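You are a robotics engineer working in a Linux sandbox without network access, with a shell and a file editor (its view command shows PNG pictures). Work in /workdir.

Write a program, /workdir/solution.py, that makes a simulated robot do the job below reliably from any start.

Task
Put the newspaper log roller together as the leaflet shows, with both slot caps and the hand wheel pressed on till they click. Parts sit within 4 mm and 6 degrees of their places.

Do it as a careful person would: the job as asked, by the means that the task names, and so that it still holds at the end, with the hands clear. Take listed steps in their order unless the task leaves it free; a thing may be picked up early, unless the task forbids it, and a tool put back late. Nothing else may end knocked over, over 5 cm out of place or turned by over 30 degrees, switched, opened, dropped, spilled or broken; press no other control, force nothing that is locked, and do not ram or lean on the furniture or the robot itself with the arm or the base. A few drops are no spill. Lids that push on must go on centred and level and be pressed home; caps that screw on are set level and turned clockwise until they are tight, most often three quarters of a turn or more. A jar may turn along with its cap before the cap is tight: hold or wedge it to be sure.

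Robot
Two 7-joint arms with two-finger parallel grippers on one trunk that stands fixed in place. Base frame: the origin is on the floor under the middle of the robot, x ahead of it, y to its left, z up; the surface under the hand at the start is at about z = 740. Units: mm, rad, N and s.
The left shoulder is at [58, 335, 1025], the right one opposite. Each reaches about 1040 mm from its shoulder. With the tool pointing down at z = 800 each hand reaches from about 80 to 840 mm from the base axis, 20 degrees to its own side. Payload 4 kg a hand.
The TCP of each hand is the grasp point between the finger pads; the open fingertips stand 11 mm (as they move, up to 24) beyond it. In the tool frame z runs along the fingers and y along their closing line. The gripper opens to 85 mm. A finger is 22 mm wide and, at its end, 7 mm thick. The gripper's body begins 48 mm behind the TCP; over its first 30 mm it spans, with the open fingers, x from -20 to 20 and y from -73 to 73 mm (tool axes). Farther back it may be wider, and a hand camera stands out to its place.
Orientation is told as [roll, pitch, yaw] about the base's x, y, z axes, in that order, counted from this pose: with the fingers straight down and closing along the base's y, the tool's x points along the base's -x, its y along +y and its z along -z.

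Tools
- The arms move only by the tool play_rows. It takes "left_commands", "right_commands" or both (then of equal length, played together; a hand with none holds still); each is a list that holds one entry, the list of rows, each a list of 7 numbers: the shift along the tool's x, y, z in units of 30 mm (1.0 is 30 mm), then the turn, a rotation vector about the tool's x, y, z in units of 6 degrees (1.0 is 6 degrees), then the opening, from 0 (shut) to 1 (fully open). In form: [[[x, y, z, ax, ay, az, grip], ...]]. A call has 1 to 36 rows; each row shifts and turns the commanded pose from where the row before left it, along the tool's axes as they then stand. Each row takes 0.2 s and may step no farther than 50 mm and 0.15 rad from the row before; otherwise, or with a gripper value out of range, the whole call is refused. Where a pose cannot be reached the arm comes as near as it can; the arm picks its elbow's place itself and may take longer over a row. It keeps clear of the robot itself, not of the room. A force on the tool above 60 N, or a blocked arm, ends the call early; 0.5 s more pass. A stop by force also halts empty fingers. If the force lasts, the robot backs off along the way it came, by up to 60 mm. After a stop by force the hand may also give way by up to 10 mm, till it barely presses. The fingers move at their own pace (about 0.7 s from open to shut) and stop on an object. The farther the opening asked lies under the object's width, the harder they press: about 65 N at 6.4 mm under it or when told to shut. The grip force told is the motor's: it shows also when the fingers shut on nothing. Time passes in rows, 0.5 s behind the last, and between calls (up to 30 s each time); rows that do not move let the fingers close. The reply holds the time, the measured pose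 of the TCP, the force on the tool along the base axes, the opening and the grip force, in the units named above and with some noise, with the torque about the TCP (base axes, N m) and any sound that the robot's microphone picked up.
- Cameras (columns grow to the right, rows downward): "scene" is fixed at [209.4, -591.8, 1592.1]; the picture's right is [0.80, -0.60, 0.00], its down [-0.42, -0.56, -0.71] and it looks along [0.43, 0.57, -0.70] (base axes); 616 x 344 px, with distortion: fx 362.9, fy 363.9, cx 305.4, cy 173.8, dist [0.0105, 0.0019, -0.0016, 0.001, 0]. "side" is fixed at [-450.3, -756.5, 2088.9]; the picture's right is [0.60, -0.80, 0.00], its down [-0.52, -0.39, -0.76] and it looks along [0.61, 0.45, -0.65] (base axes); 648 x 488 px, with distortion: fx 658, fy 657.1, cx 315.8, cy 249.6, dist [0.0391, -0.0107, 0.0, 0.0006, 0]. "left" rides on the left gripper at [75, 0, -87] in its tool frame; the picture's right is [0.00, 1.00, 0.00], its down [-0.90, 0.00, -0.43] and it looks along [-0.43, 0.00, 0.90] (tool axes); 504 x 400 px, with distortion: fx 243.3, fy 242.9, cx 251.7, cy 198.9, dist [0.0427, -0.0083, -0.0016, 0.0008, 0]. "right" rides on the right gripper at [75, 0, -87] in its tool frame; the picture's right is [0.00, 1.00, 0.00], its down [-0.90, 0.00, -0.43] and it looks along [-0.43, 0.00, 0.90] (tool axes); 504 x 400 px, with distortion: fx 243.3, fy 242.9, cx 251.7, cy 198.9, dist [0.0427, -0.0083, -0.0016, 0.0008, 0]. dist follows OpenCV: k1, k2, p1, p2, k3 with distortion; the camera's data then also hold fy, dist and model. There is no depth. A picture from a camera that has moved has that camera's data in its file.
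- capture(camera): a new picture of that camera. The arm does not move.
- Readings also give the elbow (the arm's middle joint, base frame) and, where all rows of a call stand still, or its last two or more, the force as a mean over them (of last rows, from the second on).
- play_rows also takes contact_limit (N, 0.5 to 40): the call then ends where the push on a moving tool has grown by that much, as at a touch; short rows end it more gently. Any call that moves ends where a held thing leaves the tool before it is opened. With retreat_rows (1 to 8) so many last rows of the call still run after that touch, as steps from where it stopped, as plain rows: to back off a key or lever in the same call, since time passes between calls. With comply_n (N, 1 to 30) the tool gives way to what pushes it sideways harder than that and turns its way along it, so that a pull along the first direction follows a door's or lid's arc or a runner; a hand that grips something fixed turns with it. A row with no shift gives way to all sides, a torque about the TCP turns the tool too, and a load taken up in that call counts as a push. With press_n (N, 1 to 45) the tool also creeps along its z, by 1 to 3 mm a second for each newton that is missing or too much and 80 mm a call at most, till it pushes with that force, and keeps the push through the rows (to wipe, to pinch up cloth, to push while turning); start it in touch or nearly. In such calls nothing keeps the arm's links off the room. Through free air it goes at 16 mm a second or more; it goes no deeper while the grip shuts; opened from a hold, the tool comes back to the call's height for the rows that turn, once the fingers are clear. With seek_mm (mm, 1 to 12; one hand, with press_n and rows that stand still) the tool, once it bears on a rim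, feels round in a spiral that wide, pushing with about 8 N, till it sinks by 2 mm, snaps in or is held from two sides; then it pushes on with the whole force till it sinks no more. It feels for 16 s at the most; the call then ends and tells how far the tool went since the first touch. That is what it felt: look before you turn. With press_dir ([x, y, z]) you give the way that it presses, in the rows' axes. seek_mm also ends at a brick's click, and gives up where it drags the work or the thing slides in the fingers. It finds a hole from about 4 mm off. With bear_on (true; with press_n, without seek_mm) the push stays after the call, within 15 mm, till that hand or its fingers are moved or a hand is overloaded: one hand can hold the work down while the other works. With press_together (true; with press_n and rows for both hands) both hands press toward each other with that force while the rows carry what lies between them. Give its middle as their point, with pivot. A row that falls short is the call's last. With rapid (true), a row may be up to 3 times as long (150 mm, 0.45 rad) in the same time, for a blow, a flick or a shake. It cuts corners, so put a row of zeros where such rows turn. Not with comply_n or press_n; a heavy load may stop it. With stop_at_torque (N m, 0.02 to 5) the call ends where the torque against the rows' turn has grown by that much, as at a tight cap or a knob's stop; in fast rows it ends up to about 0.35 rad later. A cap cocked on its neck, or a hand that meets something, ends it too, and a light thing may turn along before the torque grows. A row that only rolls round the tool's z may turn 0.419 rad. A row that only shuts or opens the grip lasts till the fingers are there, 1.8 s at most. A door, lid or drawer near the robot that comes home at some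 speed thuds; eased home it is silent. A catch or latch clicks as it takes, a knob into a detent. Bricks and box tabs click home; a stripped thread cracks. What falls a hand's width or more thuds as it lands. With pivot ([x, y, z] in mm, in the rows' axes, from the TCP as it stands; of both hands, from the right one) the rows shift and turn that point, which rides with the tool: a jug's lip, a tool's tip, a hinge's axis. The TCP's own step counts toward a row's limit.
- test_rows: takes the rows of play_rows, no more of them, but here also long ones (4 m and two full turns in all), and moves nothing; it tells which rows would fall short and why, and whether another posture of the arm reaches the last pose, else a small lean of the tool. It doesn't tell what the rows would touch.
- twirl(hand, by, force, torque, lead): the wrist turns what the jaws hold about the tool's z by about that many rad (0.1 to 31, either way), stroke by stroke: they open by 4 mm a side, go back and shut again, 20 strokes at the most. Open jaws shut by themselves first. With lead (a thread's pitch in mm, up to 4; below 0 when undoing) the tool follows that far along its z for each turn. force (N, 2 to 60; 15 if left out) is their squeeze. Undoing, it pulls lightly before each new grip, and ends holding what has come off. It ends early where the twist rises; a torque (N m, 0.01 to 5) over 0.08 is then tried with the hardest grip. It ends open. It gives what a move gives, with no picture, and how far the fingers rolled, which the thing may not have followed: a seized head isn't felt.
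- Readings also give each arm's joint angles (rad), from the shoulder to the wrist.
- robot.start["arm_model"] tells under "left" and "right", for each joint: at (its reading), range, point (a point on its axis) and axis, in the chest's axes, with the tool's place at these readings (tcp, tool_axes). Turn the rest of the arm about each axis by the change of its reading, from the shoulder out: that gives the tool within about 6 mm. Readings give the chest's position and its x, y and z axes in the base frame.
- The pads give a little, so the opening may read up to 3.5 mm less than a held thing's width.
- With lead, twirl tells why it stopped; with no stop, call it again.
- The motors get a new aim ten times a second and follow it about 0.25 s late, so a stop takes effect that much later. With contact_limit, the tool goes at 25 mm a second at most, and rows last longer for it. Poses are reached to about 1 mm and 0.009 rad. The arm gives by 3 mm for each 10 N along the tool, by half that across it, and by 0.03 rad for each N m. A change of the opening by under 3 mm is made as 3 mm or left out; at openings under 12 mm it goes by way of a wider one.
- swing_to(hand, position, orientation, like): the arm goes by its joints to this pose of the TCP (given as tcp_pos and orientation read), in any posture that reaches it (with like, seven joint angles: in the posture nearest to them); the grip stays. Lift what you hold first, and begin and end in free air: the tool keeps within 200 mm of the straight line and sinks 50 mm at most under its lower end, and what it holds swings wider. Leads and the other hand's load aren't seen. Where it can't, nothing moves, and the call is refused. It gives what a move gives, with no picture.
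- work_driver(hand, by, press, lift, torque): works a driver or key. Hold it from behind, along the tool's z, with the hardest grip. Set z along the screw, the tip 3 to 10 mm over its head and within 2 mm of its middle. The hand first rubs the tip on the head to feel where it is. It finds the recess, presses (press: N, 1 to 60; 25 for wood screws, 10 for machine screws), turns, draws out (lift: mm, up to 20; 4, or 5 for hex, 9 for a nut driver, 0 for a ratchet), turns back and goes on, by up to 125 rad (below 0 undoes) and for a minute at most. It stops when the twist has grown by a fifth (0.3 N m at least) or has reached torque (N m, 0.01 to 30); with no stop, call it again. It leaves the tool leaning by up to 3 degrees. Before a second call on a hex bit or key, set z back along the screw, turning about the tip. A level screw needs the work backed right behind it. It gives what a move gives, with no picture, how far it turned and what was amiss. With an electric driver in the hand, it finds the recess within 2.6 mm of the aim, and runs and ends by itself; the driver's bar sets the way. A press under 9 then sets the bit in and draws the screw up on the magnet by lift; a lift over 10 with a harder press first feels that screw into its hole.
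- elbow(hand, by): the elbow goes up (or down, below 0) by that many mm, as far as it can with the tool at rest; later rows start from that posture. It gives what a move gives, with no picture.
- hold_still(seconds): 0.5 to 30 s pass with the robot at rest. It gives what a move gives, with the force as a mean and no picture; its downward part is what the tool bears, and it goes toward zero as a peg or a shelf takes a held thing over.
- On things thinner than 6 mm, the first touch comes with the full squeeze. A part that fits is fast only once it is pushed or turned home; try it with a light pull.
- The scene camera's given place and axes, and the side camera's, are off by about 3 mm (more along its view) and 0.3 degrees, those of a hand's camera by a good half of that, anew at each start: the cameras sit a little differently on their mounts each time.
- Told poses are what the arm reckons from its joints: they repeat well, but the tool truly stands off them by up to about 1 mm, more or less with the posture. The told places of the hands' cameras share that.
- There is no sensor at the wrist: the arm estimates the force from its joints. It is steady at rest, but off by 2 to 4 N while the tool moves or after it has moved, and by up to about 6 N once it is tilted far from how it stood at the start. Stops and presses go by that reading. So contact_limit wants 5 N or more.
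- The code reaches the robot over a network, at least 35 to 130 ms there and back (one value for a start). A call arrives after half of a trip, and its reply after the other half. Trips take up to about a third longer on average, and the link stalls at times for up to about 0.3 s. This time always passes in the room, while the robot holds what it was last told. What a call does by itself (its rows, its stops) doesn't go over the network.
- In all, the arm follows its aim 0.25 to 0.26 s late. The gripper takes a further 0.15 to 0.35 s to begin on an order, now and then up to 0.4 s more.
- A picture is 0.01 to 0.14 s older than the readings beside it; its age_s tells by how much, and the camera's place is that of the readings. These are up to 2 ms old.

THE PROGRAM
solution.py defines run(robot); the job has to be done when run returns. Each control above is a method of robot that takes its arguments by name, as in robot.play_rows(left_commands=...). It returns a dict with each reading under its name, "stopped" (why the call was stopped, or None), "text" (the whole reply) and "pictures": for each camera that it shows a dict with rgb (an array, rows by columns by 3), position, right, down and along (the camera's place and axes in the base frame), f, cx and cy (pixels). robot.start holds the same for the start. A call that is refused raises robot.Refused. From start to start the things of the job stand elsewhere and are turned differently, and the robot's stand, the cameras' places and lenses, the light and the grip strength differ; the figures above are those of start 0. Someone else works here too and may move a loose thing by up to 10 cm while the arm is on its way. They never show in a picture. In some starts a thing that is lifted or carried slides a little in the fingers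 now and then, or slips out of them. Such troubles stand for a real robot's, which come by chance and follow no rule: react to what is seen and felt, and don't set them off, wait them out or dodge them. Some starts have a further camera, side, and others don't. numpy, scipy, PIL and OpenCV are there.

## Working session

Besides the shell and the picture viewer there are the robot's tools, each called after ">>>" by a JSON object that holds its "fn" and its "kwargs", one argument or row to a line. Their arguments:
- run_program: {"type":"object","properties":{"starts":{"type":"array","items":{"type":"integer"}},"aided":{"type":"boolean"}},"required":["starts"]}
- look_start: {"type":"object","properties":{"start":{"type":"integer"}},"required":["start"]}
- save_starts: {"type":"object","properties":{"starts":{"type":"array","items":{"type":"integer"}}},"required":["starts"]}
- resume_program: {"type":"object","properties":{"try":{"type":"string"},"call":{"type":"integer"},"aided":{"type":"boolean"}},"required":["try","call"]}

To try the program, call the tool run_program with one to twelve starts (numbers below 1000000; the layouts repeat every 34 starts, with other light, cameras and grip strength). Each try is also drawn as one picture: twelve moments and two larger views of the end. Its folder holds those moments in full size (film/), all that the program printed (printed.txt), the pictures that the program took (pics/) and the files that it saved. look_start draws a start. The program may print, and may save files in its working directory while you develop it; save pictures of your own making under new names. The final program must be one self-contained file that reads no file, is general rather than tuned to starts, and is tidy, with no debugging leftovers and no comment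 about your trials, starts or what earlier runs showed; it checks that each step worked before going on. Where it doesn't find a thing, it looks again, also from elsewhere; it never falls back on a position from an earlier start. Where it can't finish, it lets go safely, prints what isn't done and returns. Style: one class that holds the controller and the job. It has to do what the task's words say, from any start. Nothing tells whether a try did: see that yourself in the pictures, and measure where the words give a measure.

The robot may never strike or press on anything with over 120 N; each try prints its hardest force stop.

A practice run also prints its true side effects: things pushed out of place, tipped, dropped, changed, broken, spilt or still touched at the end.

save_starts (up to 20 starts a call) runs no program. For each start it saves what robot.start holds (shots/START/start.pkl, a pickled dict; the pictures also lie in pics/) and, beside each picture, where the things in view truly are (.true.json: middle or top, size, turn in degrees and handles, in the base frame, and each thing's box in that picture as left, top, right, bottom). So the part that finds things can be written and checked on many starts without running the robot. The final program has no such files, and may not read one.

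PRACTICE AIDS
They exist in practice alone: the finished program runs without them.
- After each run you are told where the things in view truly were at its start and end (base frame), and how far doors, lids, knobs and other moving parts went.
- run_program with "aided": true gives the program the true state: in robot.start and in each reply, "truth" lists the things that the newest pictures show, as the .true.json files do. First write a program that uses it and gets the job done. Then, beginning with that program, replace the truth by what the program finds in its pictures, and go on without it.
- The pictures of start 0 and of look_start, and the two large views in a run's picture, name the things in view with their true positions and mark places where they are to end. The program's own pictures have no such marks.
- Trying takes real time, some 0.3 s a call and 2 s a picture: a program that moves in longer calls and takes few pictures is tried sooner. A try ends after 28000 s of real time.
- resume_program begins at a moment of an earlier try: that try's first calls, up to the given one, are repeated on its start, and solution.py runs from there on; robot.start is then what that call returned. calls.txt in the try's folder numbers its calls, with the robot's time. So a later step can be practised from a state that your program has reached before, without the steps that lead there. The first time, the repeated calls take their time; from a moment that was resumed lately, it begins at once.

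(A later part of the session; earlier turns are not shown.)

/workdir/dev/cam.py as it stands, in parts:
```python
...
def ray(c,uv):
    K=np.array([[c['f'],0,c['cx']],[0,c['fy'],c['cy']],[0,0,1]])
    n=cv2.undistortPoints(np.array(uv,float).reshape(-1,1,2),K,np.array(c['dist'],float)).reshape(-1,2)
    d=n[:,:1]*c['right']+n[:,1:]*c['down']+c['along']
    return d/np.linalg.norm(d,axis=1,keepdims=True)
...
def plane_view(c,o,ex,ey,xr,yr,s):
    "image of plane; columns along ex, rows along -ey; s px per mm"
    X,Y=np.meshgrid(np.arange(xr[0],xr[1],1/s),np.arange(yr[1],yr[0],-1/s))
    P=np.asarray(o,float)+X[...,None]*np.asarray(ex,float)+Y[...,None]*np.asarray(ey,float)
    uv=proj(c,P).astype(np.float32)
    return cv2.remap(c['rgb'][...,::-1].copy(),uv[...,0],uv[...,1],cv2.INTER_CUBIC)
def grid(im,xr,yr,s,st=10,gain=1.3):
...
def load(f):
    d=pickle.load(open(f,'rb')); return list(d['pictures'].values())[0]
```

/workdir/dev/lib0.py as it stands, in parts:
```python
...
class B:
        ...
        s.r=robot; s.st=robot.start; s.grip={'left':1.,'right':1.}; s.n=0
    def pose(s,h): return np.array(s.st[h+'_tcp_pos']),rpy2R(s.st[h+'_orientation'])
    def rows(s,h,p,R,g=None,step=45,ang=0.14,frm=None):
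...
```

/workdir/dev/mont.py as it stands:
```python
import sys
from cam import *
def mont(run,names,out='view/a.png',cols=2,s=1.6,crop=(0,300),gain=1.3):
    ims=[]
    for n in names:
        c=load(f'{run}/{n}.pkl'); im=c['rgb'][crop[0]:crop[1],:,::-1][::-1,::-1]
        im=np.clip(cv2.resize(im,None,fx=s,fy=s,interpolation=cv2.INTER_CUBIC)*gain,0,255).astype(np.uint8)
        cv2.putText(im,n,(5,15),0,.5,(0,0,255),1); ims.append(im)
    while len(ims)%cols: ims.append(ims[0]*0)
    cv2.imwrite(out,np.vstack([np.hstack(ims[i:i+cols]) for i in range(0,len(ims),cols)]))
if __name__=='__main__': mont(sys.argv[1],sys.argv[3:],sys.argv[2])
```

View /workdir/view/a.png

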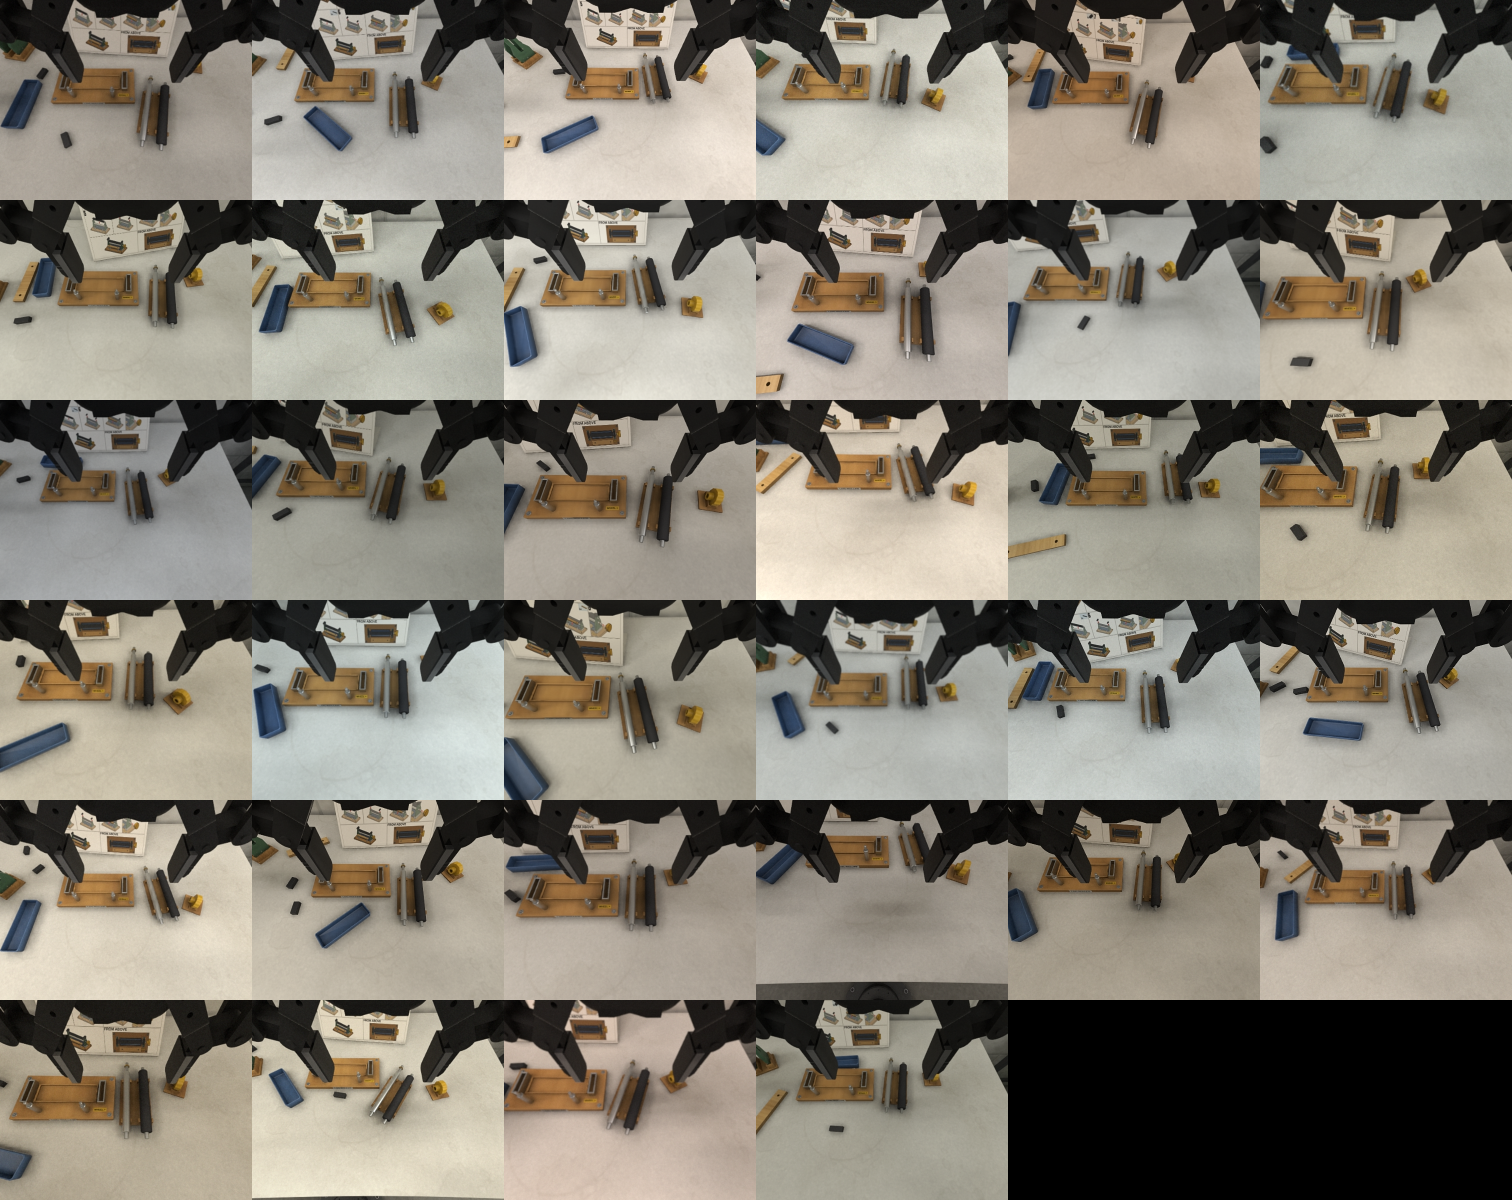

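View /workdir/view/b.png

```text
The path /workdir/view/b.png does not exist. Please provide a valid path.
```

```bash
cd /workdir; python3 dev/mont.py runs/006_start30 view/a.png base_top3 base_front peg_front base_right sh_end sh_top; python3 dev/mont.py runs/006_start30 view/b.png wh_front wh_back ch_top ch_front cap_side tr_side
```

```text
(no output)
```

View /workdir/view/a.png

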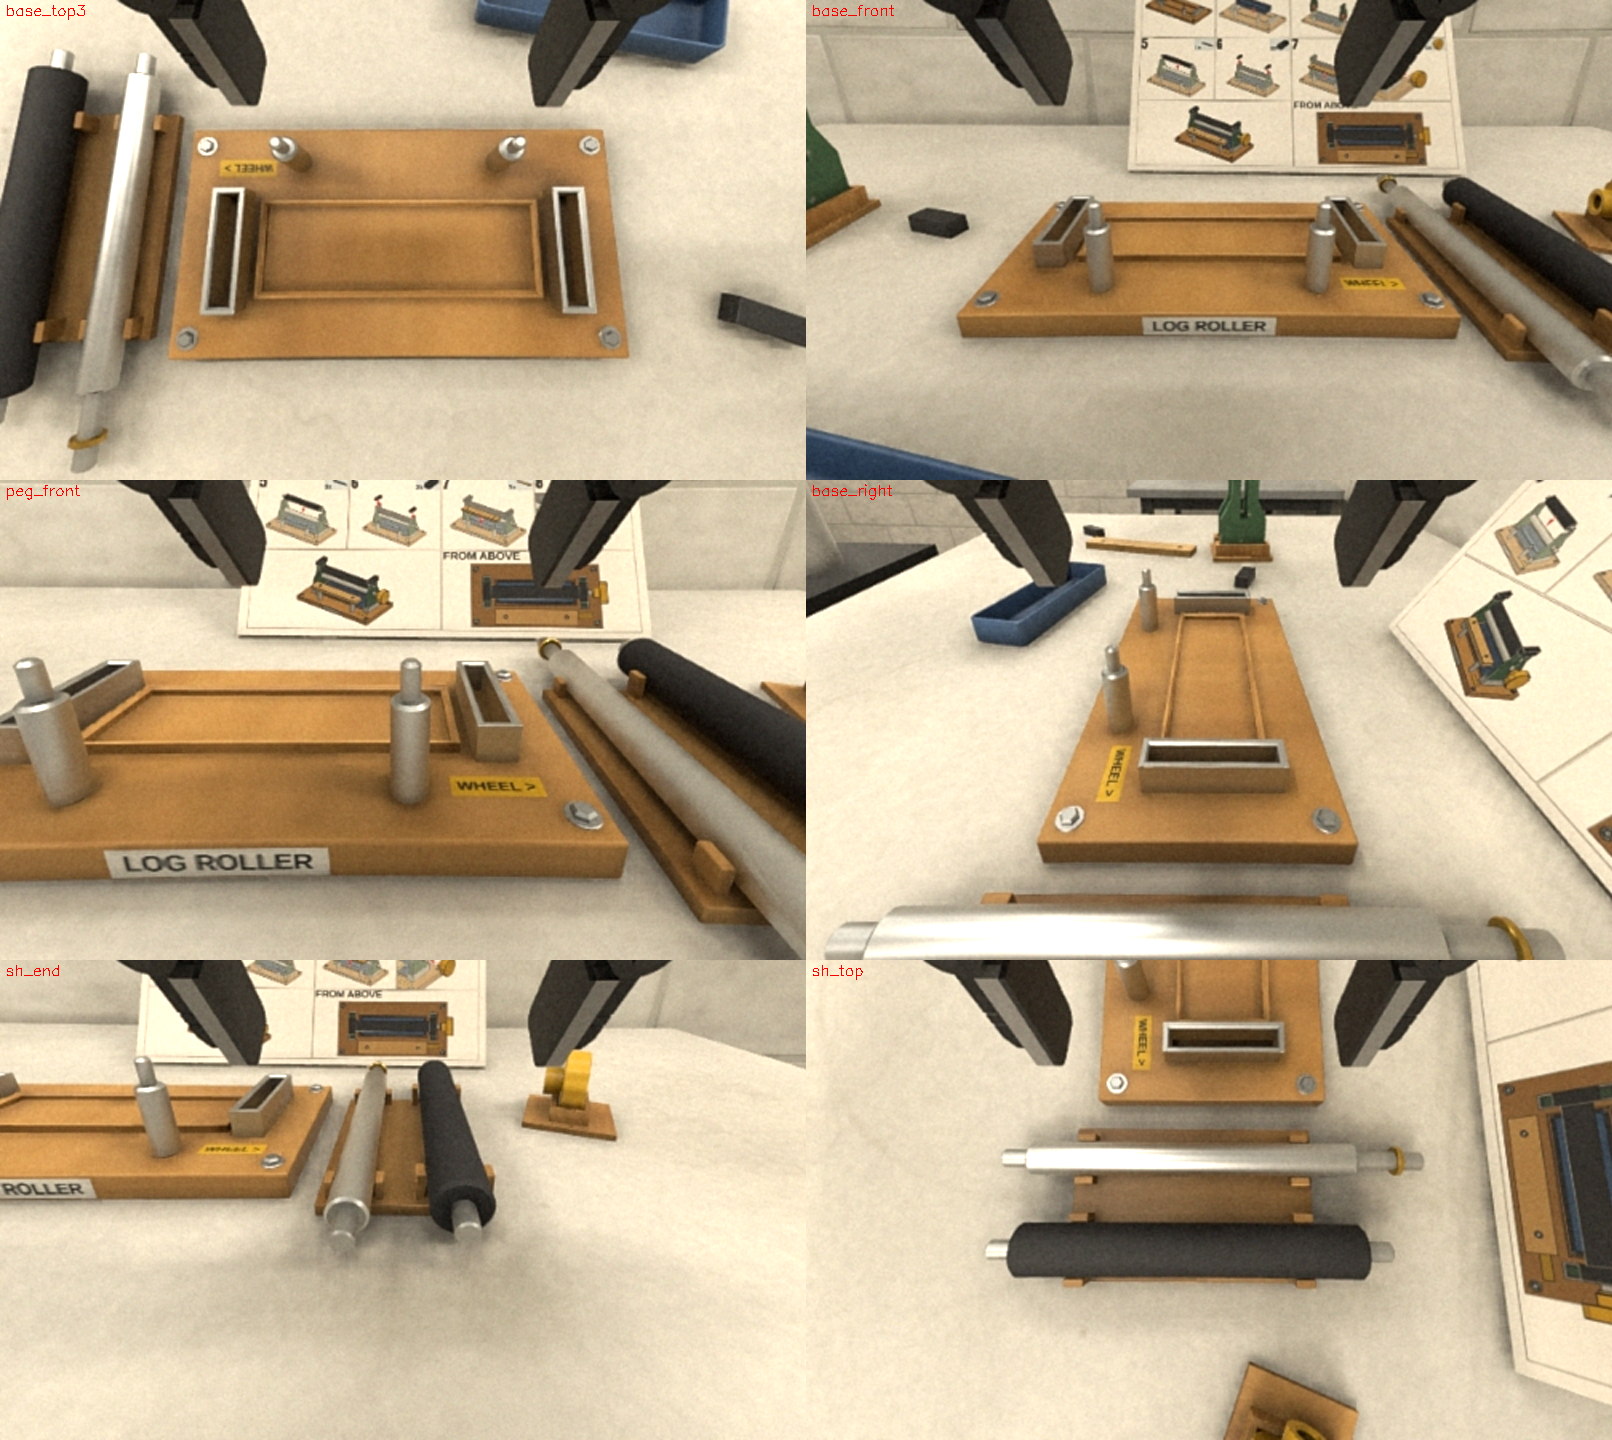

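View /workdir/view/b.png

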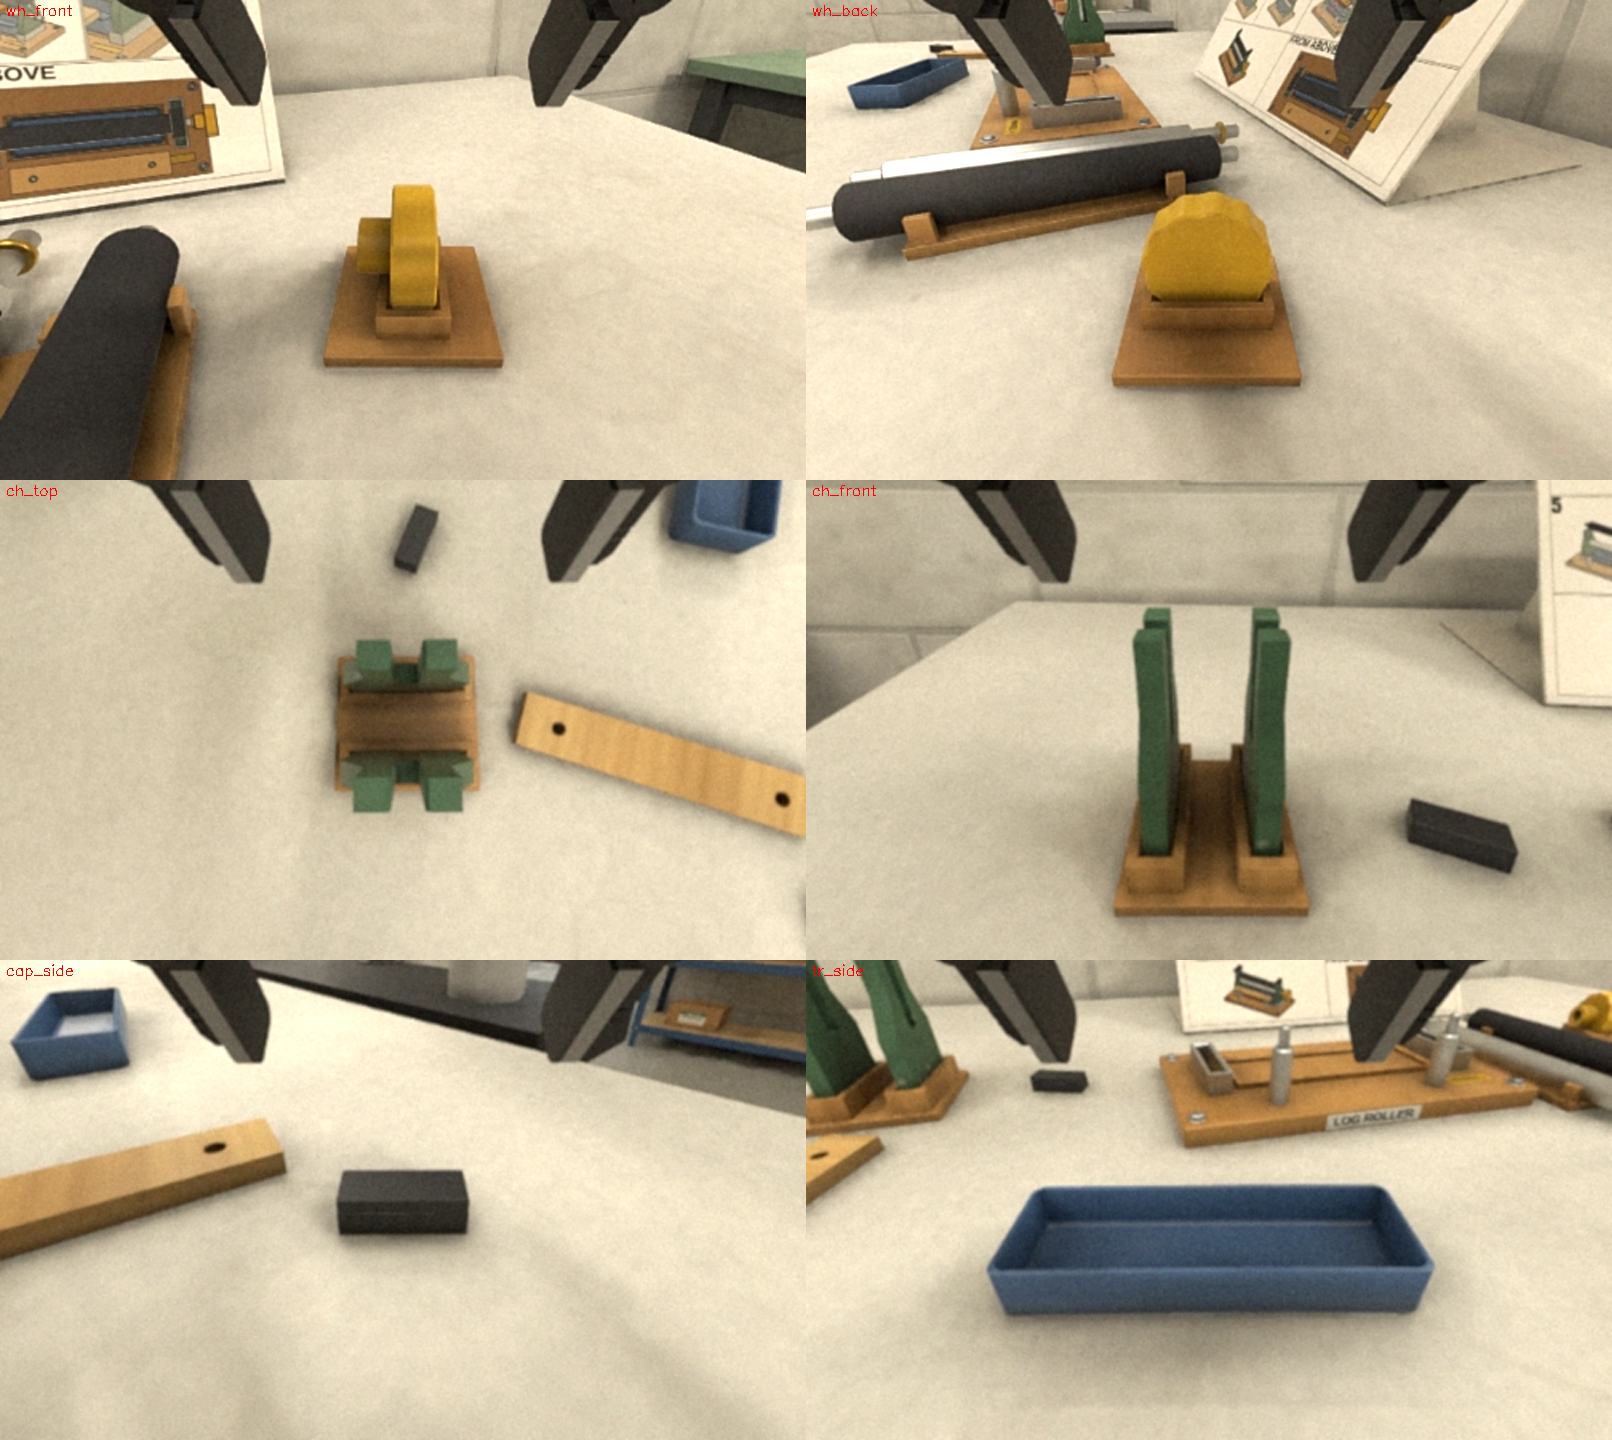

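```bash
cd /workdir; cat > dev/t3.py <<'E'
from cam import *
r='runs/006_start30/'
c=load(r+'base_top3.pkl')
a=grid(plane_view(c,[650,52,756],[0,-1,0],[1,0,0],(-160,160),(-105,75),4),(-160,160),(-105,75),4,10,1.1)
c=load(r+'base_front.pkl')
b=grid(plane_view(c,[585,52,740],[0,-1,0],[0,0,1],(-160,160),(-10,90),4),(-160,160),(-10,90),4,10,1.1)
c=load(r+'sh_top.pkl')
d=grid(plane_view(c,[633,-139,759],[1,0,0],[0,1,0],(-160,160),(-85,35),4),(-160,160),(-85,35),4,10,1.0)
cv2.imwrite('view/a.png',np.vstack([a,b,d]))
E
python3 dev/t3.py
```

```text
(no output)
```

View /workdir/view/a.png

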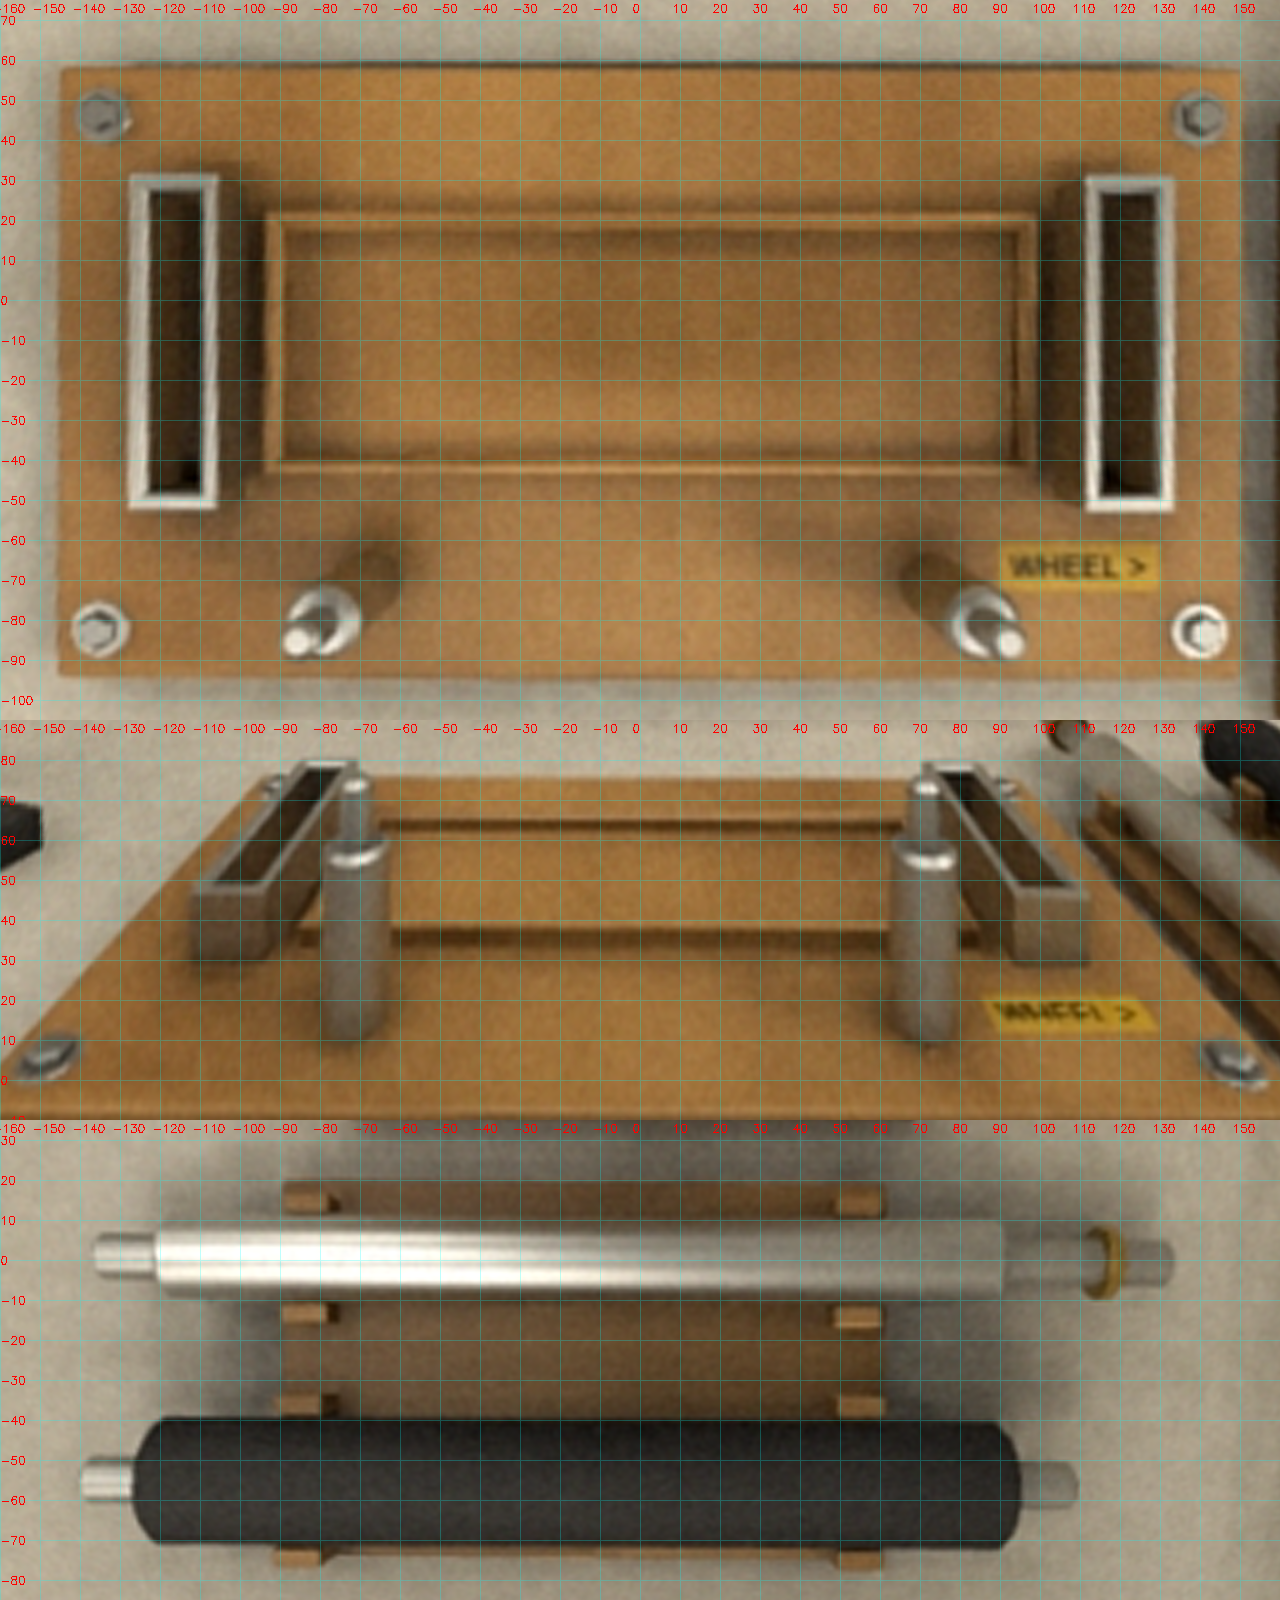

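```bash
cd /workdir
cat > dev/geo.py <<'E'
import numpy as np, cv2
from types import SimpleNamespace as Data
from scipy.spatial import ConvexHull
from scipy.spatial.transform import Rotation

def pose(shift=(0, 0, 0), turn=(0, 0, 0)):
    T = np.eye(4); T[:3, :3] = Rotation.from_rotvec(turn).as_matrix(); T[:3, 3] = shift
    return T
def flat(x, y, z, yaw): return pose((x, y, z), (0, 0, yaw))
def carry(T, P): return np.asarray(P, float) @ T[:3, :3].T + T[:3, 3]
def inv(T): return np.linalg.inv(T)
def box(xs, ys, zs): return np.array([(x, y, z) for x in xs for y in ys for z in zs], float)
def rod(axis, centre, radius, ends, n=24):
    a = np.arange(n) * 2 * np.pi / n
    r = radius / np.cos(np.pi / n) ** 0.5
    ring = np.c_[centre[0] + r * np.cos(a), centre[1] + r * np.sin(a)]
    return np.vstack([np.insert(ring, axis, e, axis=1) for e in ends])
def planes_of(points):
    eq = ConvexHull(points).equations
    return eq[np.unique(eq.round(5), axis=0, return_index=True)[1]]
def model(solids, holes=(), step=3.0):
    planes = [planes_of(s) for s in solids]
    rows = []
    for i, s in enumerate(list(solids) + list(holes)):
        hull = ConvexHull(s)
        for f, near in enumerate(hull.neighbors):
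            for k, g in enumerate(near):
                n1, n2 = hull.equations[f, :3], hull.equations[g, :3]
                if g < f or n1 @ n2 > 0.99999: continue
                a, b = s[np.delete(hull.simplices[f], k)]
                L = np.linalg.norm(b - a); m = max(1, int(L / step))
                for u in (np.arange(m) + 0.5) / m:
                    rows.append([*(a + u * (b - a)), *((b - a) / L), *n1, *n2, i, min(1, L / m / step)])
    r = np.array(rows)
    keep = np.ones(len(r), bool)
    for i, pl in enumerate(planes):
        keep &= ((r[:, :3] @ pl[:, :3].T + pl[:, 3]).max(1) > 0.01) | (r[:, 12] == i) | (r[:, 12] >= len(solids))
    r = r[keep]
    return Data(solids=solids, planes=planes, p=r[:, :3], t=r[:, 3:6], n1=r[:, 6:9], n2=r[:, 9:12], piece=r[:, 12].astype(int), w=r[:, 13],
                smooth=(r[:, 6:9] * r[:, 9:12]).sum(1) > 0.85)
def hidden(planes, P, eye, grow):
    out = np.zeros(len(P), bool)
    for pl in planes:
        a = P @ pl[:, :3].T + pl[:, 3] - grow
        b = pl[:, :3] @ eye + pl[:, 3] - grow
        with np.errstate(divide='ignore', invalid='ignore'):
            t = a / (a - b)
        t0 = np.where(a > 0, np.where(b > 0, 2, t), 0).max(1)
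        t1 = np.where((a <= 0) & (b > 0), t, 1).min(1)
        out |= t0 < t1
    return out
def view_of(pic):
    T = np.eye(4); T[:3] = np.c_[pic['right'], pic['down'], pic['along'], pic['position']]
    u, _, vt = np.linalg.svd(T[:3, :3]); T[:3, :3] = u @ vt
    img = cv2.GaussianBlur(pic['rgb'].astype(np.float32), (0, 0), 0.6)
    return Data(T=T, img=img, rgb=pic['rgb'], f=np.array([pic['f'], pic.get('fy', pic['f'])]), c=np.array([pic['cx'], pic['cy']]),
                dist=np.array(pic.get('dist', np.zeros(5)), float), block=[])
def project(v, P, T=None):
    q = carry(inv(v.T if T is None else T), P)
    z = np.maximum(q[..., 2], 1e-3)
    x, y = np.clip(q[..., 0] / z, -1.6, 1.6), np.clip(q[..., 1] / z, -1.6, 1.6)
    k1, k2, p1, p2, k3 = v.dist; r2 = x * x + y * y; g = 1 + r2 * (k1 + r2 * (k2 + r2 * k3))
    return np.stack([x * g + 2 * p1 * x * y + p2 * (r2 + 2 * x * x), y * g + p1 * (r2 + 2 * y * y) + 2 * p2 * x * y], -1) * v.f + v.c
def sample(img, uv):
    sh = uv.shape[:-1]; m = uv.reshape(-1, 2).astype(np.float32)
    pad = -len(m) % 512
    m = np.vstack([m, np.zeros((pad, 2), np.float32)]).reshape(-1, 512, 2)
    out = cv2.remap(img, m, None, cv2.INTER_LINEAR, borderMode=cv2.BORDER_REPLICATE)
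    return out.reshape(-1, *img.shape[2:])[:m.size // 2 - pad].reshape(*sh, *img.shape[2:])
def visible(v, m, T, others=()):
    eye = carry(inv(T), v.T[:3, 3]); d = eye - m.p
    f1, f2 = (m.n1 * d).sum(1) > 0, (m.n2 * d).sum(1) > 0
    uv = project(v, carry(T, m.p)); h, w = v.img.shape[:2]
    ok = np.where(m.smooth, f1 ^ f2, f1 | f2) & (uv > 3).all(1) & (uv < [w - 4, h - 4]).all(1)
    i = np.flatnonzero(ok)
    i = i[~hidden(m.planes, m.p[i], eye, -0.02)]
    for pl, To, grow in list(others) + v.block:
        back = inv(To)
        i = i[~hidden(pl, carry(back @ T, m.p[i]), carry(back, v.T[:3, 3]), grow)]
    return i
def normals(v, P, D):
    uv = project(v, P); t = project(v, P + 0.2 * D) - uv
    t /= np.linalg.norm(t, axis=1, keepdims=True) + 1e-9
    return uv, t, t[:, ::-1] * [1, -1]
def find_edges(v, uv, t, n, reach):
    s = np.arange(-reach - 1, reach + 1.01, 0.5)
    at = uv[:, None, None] + s[None, :, None, None] * n[:, None, None] + np.array([-1.2, 0, 1.2])[None, None, :, None] * t[:, None, None]
    prof = sample(v.img, at).mean(2)
    g = np.linalg.norm(prof[:, 2:] - prof[:, :-2], axis=2); s = s[1:-1]
    peak = (g[:, 1:-1] >= g[:, :-2]) & (g[:, 1:-1] > g[:, 2:])
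    score = np.where(peak, np.minimum(g[:, 1:-1], 25) * np.exp(-0.5 * (s[1:-1] / (0.6 * reach)) ** 2), 0)
    k = score.argmax(1) + 1; r = np.arange(len(k))
    a, b, c = g[r, k - 1], g[r, k], g[r, k + 1]
    off = s[k] + 0.25 * (a - c) / np.minimum(a - 2 * b + c, -1e-6)
    good = score.max(1) > 0
    return np.where(good, off, 0), np.where(good, b, 0)
def draw(v, items, s=3, gain=1.2):
    im = np.clip(cv2.resize(v.rgb[..., ::-1], None, fx=s, fy=s, interpolation=cv2.INTER_CUBIC) * gain, 0, 255).astype(np.uint8)
    for m, T, *o in items:
        i = visible(v, m, T, o[0] if o else ())
        for u in project(v, carry(T, m.p[i])):
            cv2.circle(im, tuple(np.round(((u + .5) * s - .5) * 16).astype(int)), 14, (0, 0, 255), -1, cv2.LINE_AA, 4)
    return im
E
cat > dev/dims.py <<'E'
# fit dimensions of parametric models over several views
from geo import *
from cam import load
def fit_dims(build,par,free,views,T0,camfree=True,iters=(4,3,2,2,1.5,1.5,1.5),posefree=(0,1,5),pv=0.3,others=(),verbose=True):
    par=dict(par); T=T0.copy(); base=[v.T.copy() for v in views]
    groups=sorted(set(v.hand for v in views))
    nv=len(views); cam={g:np.zeros(6) for g in groups}; own=np.zeros((nv,3))
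    def camT(k,c,o): return pose(o)@base[k]@pose(c[:3],c[3:]*0.01)
    for reach in iters:
        sol,hol=build(par); m=model(sol,hol,2.0); allp=list(sol)+list(hol)
        # how each sample moves with the dims: interpolate via the edge's two end points
        def moved(name):
            p2=dict(par); p2[name]+=0.01; s2,h2=build(p2); s2=list(s2)+list(h2); out=np.zeros_like(m.p)
            for k,(s,t) in enumerate(zip(allp,s2)):
                j=np.flatnonzero(m.piece==k)
                if not len(j) or np.allclose(s,t,atol=1e-7,rtol=0): continue
                d=s[None]-m.p[j,None]; al=(d*m.t[j,None]).sum(2); perp=np.linalg.norm(d-al[...,None]*m.t[j,None],axis=2)
                a=np.where((perp<1e-5)&(al<0),al,-1e9).argmax(1); b=np.where((perp<1e-5)&(al>0),al,1e9).argmin(1); r=np.arange(len(j))
                u=(-al[r,a]/(al[r,b]-al[r,a]))[:,None]; out[j]=((t-s)[a]*(1-u)+(t-s)[b]*u)/0.01
            return out
        D=[moved(f) for f in free]
        n0=len(free)+len(posefree); N=n0+6*len(groups)+3*nv
        H=np.zeros((N,N)); g=np.zeros(N); rs=[]
        for k,v in enumerate(views):
            v.T=camT(k,cam[v.hand],own[k]); i=visible(v,m,T,others)
            if not len(i): continue
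            P=carry(T,m.p[i]); uv,t,n=normals(v,P,m.t[i]@T[:3,:3].T); off,st=find_edges(v,uv,t,n,reach)
            w=m.w[i]*np.clip((st-3)/12,0,1)/(1+(off/(0.3*reach))**2)**2
            J=np.zeros((len(i),N)); f=lambda P,Tc=None:((project(v,P,Tc)-uv)*n).sum(1)/0.01
            for a,d in enumerate(D): J[:,a]=f(carry(T,m.p[i]+0.01*d[i]))
            for a,ax in enumerate(posefree):
                e=np.eye(6)[ax]*0.01; J[:,len(free)+a]=f(carry(T@pose(e[:3],e[3:]*0.01),m.p[i]))
            o=n0+6*groups.index(v.hand)
            for a in range(6): J[:,o+a]=f(P,camT(k,cam[v.hand]+np.eye(6)[a]*0.01,own[k]))
            o=n0+6*len(groups)+3*k
            for a in range(3): J[:,o+a]=f(P,camT(k,cam[v.hand],own[k]+np.eye(3)[a]*0.01))
            H+=J.T@(J*w[:,None]); g+=J.T@(w*off); rs.append(np.sqrt((w*off**2).sum()/w.sum()))
        x=np.r_[np.zeros(n0),np.concatenate([cam[h] for h in groups]),own.ravel()]
        sig=np.r_[np.full(n0,3.),np.tile([1.5,1.5,1.5,.2,.2,.2] if camfree else [1e-3]*6,len(groups)),np.full(3*nv,pv)]
        d=np.linalg.solve(H+np.diag(1/sig**2),g-x/sig**2)
        for a,f in enumerate(free): par[f]+=d[a]
        e=np.zeros(6); e[list(posefree)]=d[len(free):n0]; T=T@pose(e[:3],e[3:]*0.01)
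        for a,h in enumerate(groups): cam[h]+=d[n0+6*a:n0+6*a+6]
        own+=d[n0+6*len(groups):].reshape(-1,3)
    for k,v in enumerate(views): v.T=camT(k,cam[v.hand],own[k])
    if verbose:
        print({k:round(float(par[k]),2) for k in free}); print('pose',T[:3,3].round(2),np.degrees(Rotation.from_matrix(T[:3,:3]).as_euler('xyz')).round(2),'cam',{h:c.round(2) for h,c in cam.items()},'rms',np.round(rs,2)); print('own',own.round(1).tolist())
    return par,T,cam
GRIP=[planes_of(np.vstack([box((-13,13),(s*41,s*53),(14,)),box((-20,20),(s*41,s*80),(-30,)),box((-22,22),(0,s*80),(-60,))])) for s in (1,-1)]
def V(run,name,cal=None):
    import pickle
    d=pickle.load(open(f'{run}/{name}.pkl','rb')); h=list(d['pictures'])[0]; v=view_of(d['pictures'][h]); v.hand=h
    st=d['st']; T=np.eye(4); T[:3,:3]=Rotation.from_euler('xyz',st[h+'_orientation']).as_matrix()@np.diag([-1.,1,-1]); T[:3,3]=st[h+'_tcp_pos']
    v.tool=T; v.block=[(GRIP,T,1.0)]; v.st=st
    if cal is not None: c=np.array(cal[h]); v.T=v.T@pose(c[:3],c[3:]*0.01)
    return v
def frame(xo,yo,xi,yi,zs,c=(0,0)):
    x,y=c
    return [box((x-xo,x+xo),(y+s*yi,y+s*yo),zs) for s in (1,-1)]+[box((x+s*xi,x+s*xo),(y-yi,y+yi),zs) for s in (1,-1)]
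E
cat > dev/d1.py <<'E'
from dims import *
def build(p):
    p=Data(**p); s=[box((-p.xf,p.xb),(-p.yh,p.yh),(0,p.h))]
    for g in (1,-1):
        s+=frame(p.sxo,p.syo,p.sxi,p.syi,(p.h,p.sz),(0,g*p.sy))
        s+=[rod(2,(-p.px,g*p.py),p.pr,(p.h,p.pz)),rod(2,(-p.px,g*p.py),p.qr,(p.pz,p.qz))]
        s+=[rod(2,(x,g*p.by),p.br,(p.h,p.h+1)) for x in (-p.bxf,p.bxb)]
    s+=frame(p.rxo,p.ryo,p.rxi,p.ryi,(p.h,p.rz))
    return s,[]
par=dict(xf=84,xb=68,yh=147,h=16,sxo=39,syo=10,sxi=36,syi=7,sz=34,sy=112,px=55,py=68,pr=8,pz=56,qr=4,qz=72,by=137,br=7,bxf=72,bxb=56,rxo=32,ryo=95,rxi=29,ryi=92,rz=20)
r='runs/006_start30'
vs=[V(r,n) for n in 'base_top3 base_front peg_front base_right sh_end sh_top tr_side'.split()]
par,T,cam=fit_dims(build,par,list(par),vs,flat(639,50,740,0),iters=(5,4,4,3,3,2,2,2,1.5,1.5,1.5))
m=model(*build(par))
cv2.imwrite('view/a.png',np.vstack([draw(v,[(m,T)])[100:750] for v in (vs[0],vs[2])]))
E
python3 dev/d1.py
```

```text
{'xf': 84.56, 'xb': 69.4, 'yh': 149.32, 'h': 16.11, 'sxo': 39.37, 'syo': 10.39, 'sxi': 35.91, 'syi': 7.07, 'sz': 35.17, 'sy': 112.38, 'px': 56.93, 'py': 68.92, 'pr': 7.78, 'pz': 58.61, 'qr': 4.58, 'qz': 73.42, 'by': 138.0, 'br': 6.95, 'bxf': 71.78, 'bxb': 57.22, 'rxo': 32.59, 'ryo': 95.31, 'rxi': 29.77, 'ryi': 95.05, 'rz': 20.4}
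pose [639.17  50.62 740.  ] [ 0.    0.   -0.06] cam {'left': array([1.25, 0.5 , 0.45, 0.19, 0.04, 0.11]), 'right': array([-1.32,  0.47, -2.55,  0.1 ,  0.1 , -0.21])} rms [0.2  0.27 0.24 0.23 0.22 0.23 0.29]
own [[-0.2, -0.0, -0.0], [-0.2, 0.0, -0.2], [-0.1, 0.1, 0.6], [0.4, -0.2, -0.5], [0.2, 0.0, 0.0], [-0.1, 0.0, -0.0], [0.0, 0.0, 0.0]]
```

View /workdir/view/a.png

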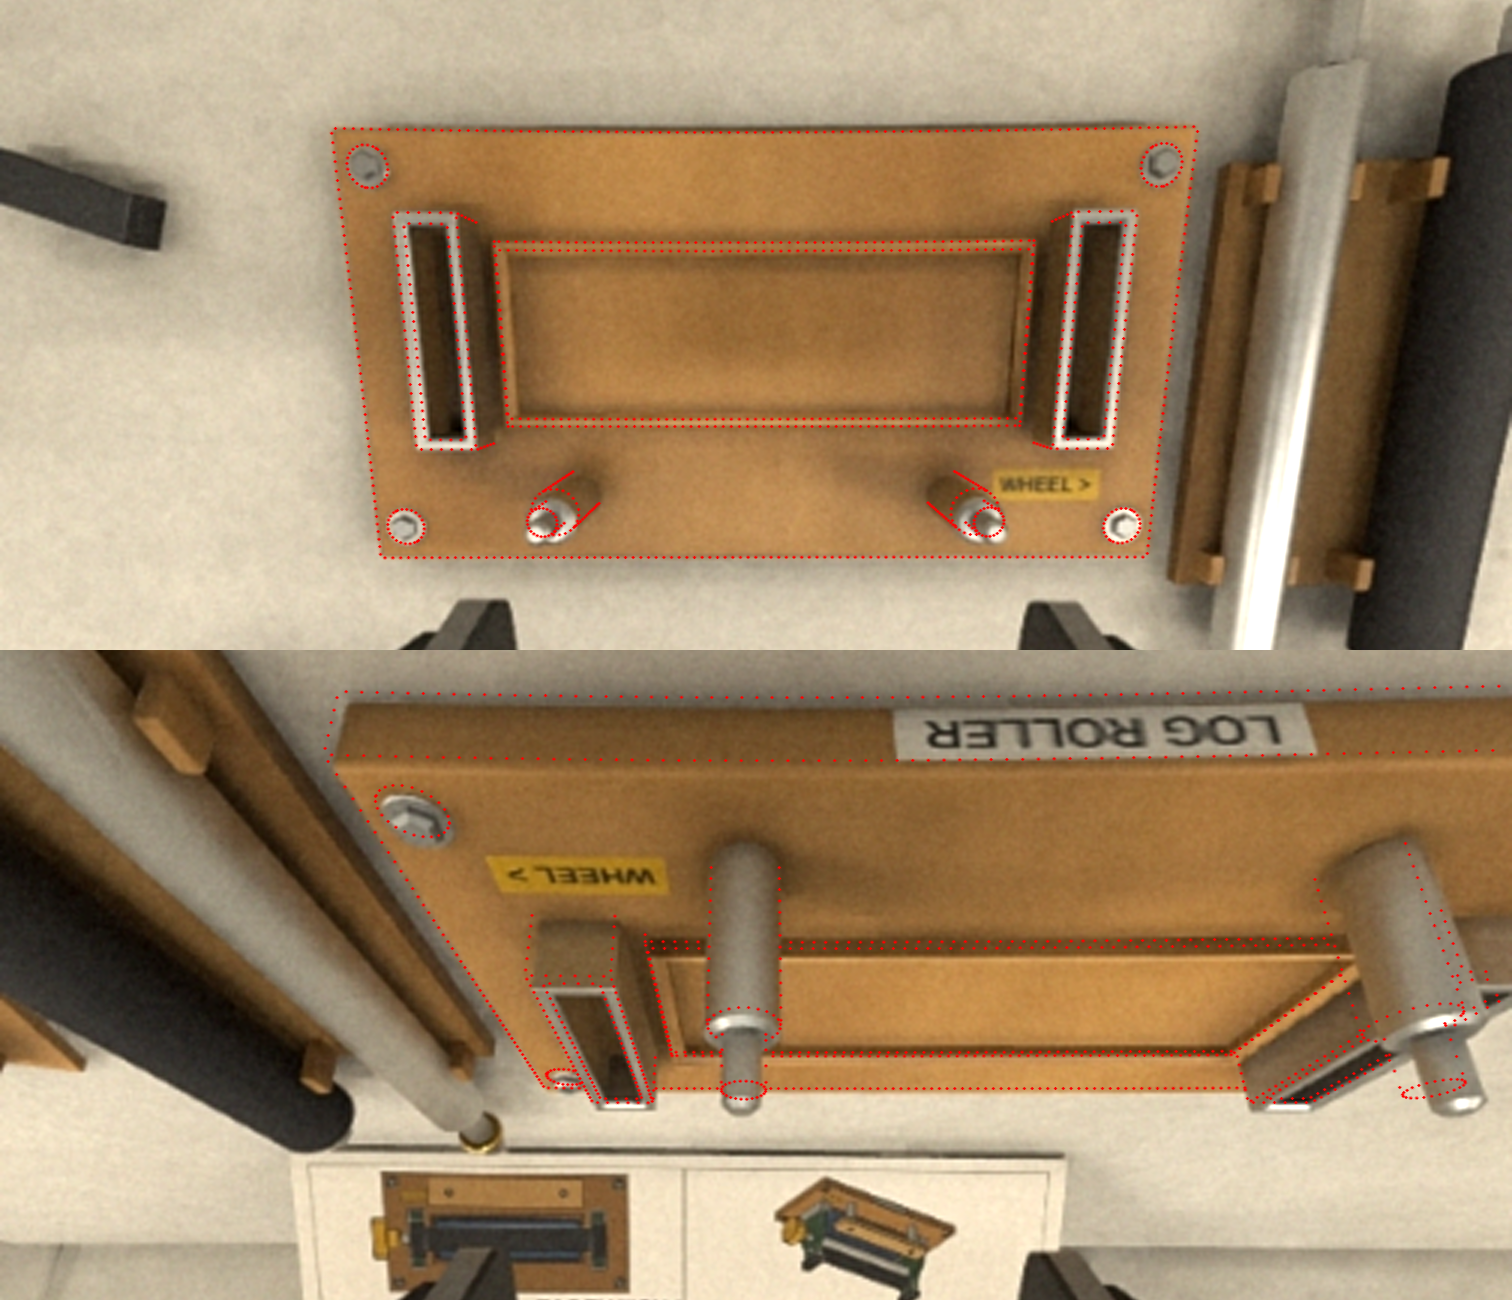

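```bash
cd /workdir; cat > dev/t4.py <<'E'
from cam import *
r='runs/006_start30/'
def tri(obs):
    A=np.zeros((3,3));b=np.zeros(3);L=[]
    for n,uv in obs:
        c=load(r+n+'.pkl'); d=ray(c,[uv])[0]; M=np.eye(3)-np.outer(d,d); A+=M; b+=M@c['position']; L.append((M,c['position']))
    p=np.linalg.solve(A,b); return p.round(1),[round(float(np.linalg.norm(M@(p-o))),1) for M,o in L]
t=lambda x,y:('base_top3',((x+.5)/3-.5,(y+100+.5)/3-.5))
f=lambda x,y:('peg_front',((x+.5)/3-.5,(y-650+100+.5)/3-.5))
print('corner FR',tri([t(1148,557),f(333,768)]))
print('corner BR',tri([t(1198,127),f(545,1090)]))
print('sock FRo',tri([t(1113,449),f(535,987)]))
print('sock FRi',tri([t(1052,449),f(618,987)]))
print('sock BRi',tri([t(1073,211),f(654,1110)]))
print('pin R',tri([t(993,533),f(741,1107)]))
print('pin L',tri([t(538,533),f(1457,1106)]))
print('bolt FR',tri([t(1123,525),f(417,823)]))
print('rim FR',tri([t(1022,426),f(648,953)]))
E
python3 dev/t4.py
```

```text
corner FR (array([555.7, -95.5, 759.1]), [1.4, 1.4])
corner BR (array([706.4, -96.8, 757.7]), [0.9, 0.9])
sock FRo (array([599.9, -68.9, 778.6]), [1.6, 1.6])
sock FRi (array([599.9, -48.7, 778.3]), [1.2, 1.2])
sock BRi (array([677.2, -49.8, 778. ]), [0.6, 0.6])
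pin R (array([580. , -18. , 817.6]), [0.6, 0.6])
pin L (array([580.1, 118.4, 817.6]), [0.7, 0.7])
bolt FR (array([568.4, -85.1, 759.7]), [1.1, 1.1])
rim FR (array([606.5, -43.1, 764.3]), [1.2, 1.2])
```

```bash
cd /workdir; sed -i 's/^par=dict.*/par=dict(xf=83,xb=67,yh=146,h=18,sxo=39,syo=10,sxi=36,syi=7,sz=38,sy=109.5,px=59,py=68,pr=8,pz=62,qr=4.3,qz=77,by=135,br=7,bxf=71,bxb=55,rxo=32,ryo=94,rxi=29,ryi=91,rz=23)/; s/\[100:750\]/[100:750,200:1300]/' dev/d1.py; python3 dev/d1.py
```

```text
{'xf': 83.91, 'xb': 69.77, 'yh': 149.01, 'h': 15.93, 'sxo': 38.73, 'syo': 10.33, 'sxi': 35.43, 'syi': 6.79, 'sz': 36.41, 'sy': 111.51, 'px': 59.19, 'py': 69.77, 'pr': 7.93, 'pz': 60.18, 'qr': 3.95, 'qz': 76.06, 'by': 137.79, 'br': 6.9, 'bxf': 71.07, 'bxb': 57.56, 'rxo': 31.85, 'ryo': 95.48, 'rxi': 29.03, 'ryi': 90.99, 'rz': 20.8}
pose [638.95  50.84 740.  ] [0. 0. 0.] cam {'left': array([0.97, 0.69, 1.52, 0.23, 0.03, 0.12]), 'right': array([-1.65, -0.21, -1.85,  0.1 ,  0.16, -0.3 ])} rms [0.19 0.2  0.19 0.22 0.21 0.29 0.26]
own [[-0.4, 0.0, 0.1], [0.1, -0.0, 0.2], [-0.7, -0.1, -0.2], [0.5, 0.4, -0.2], [0.3, 0.7, 0.8], [0.2, -1.0, -0.4], [0.1, 0.0, -0.0]]
```

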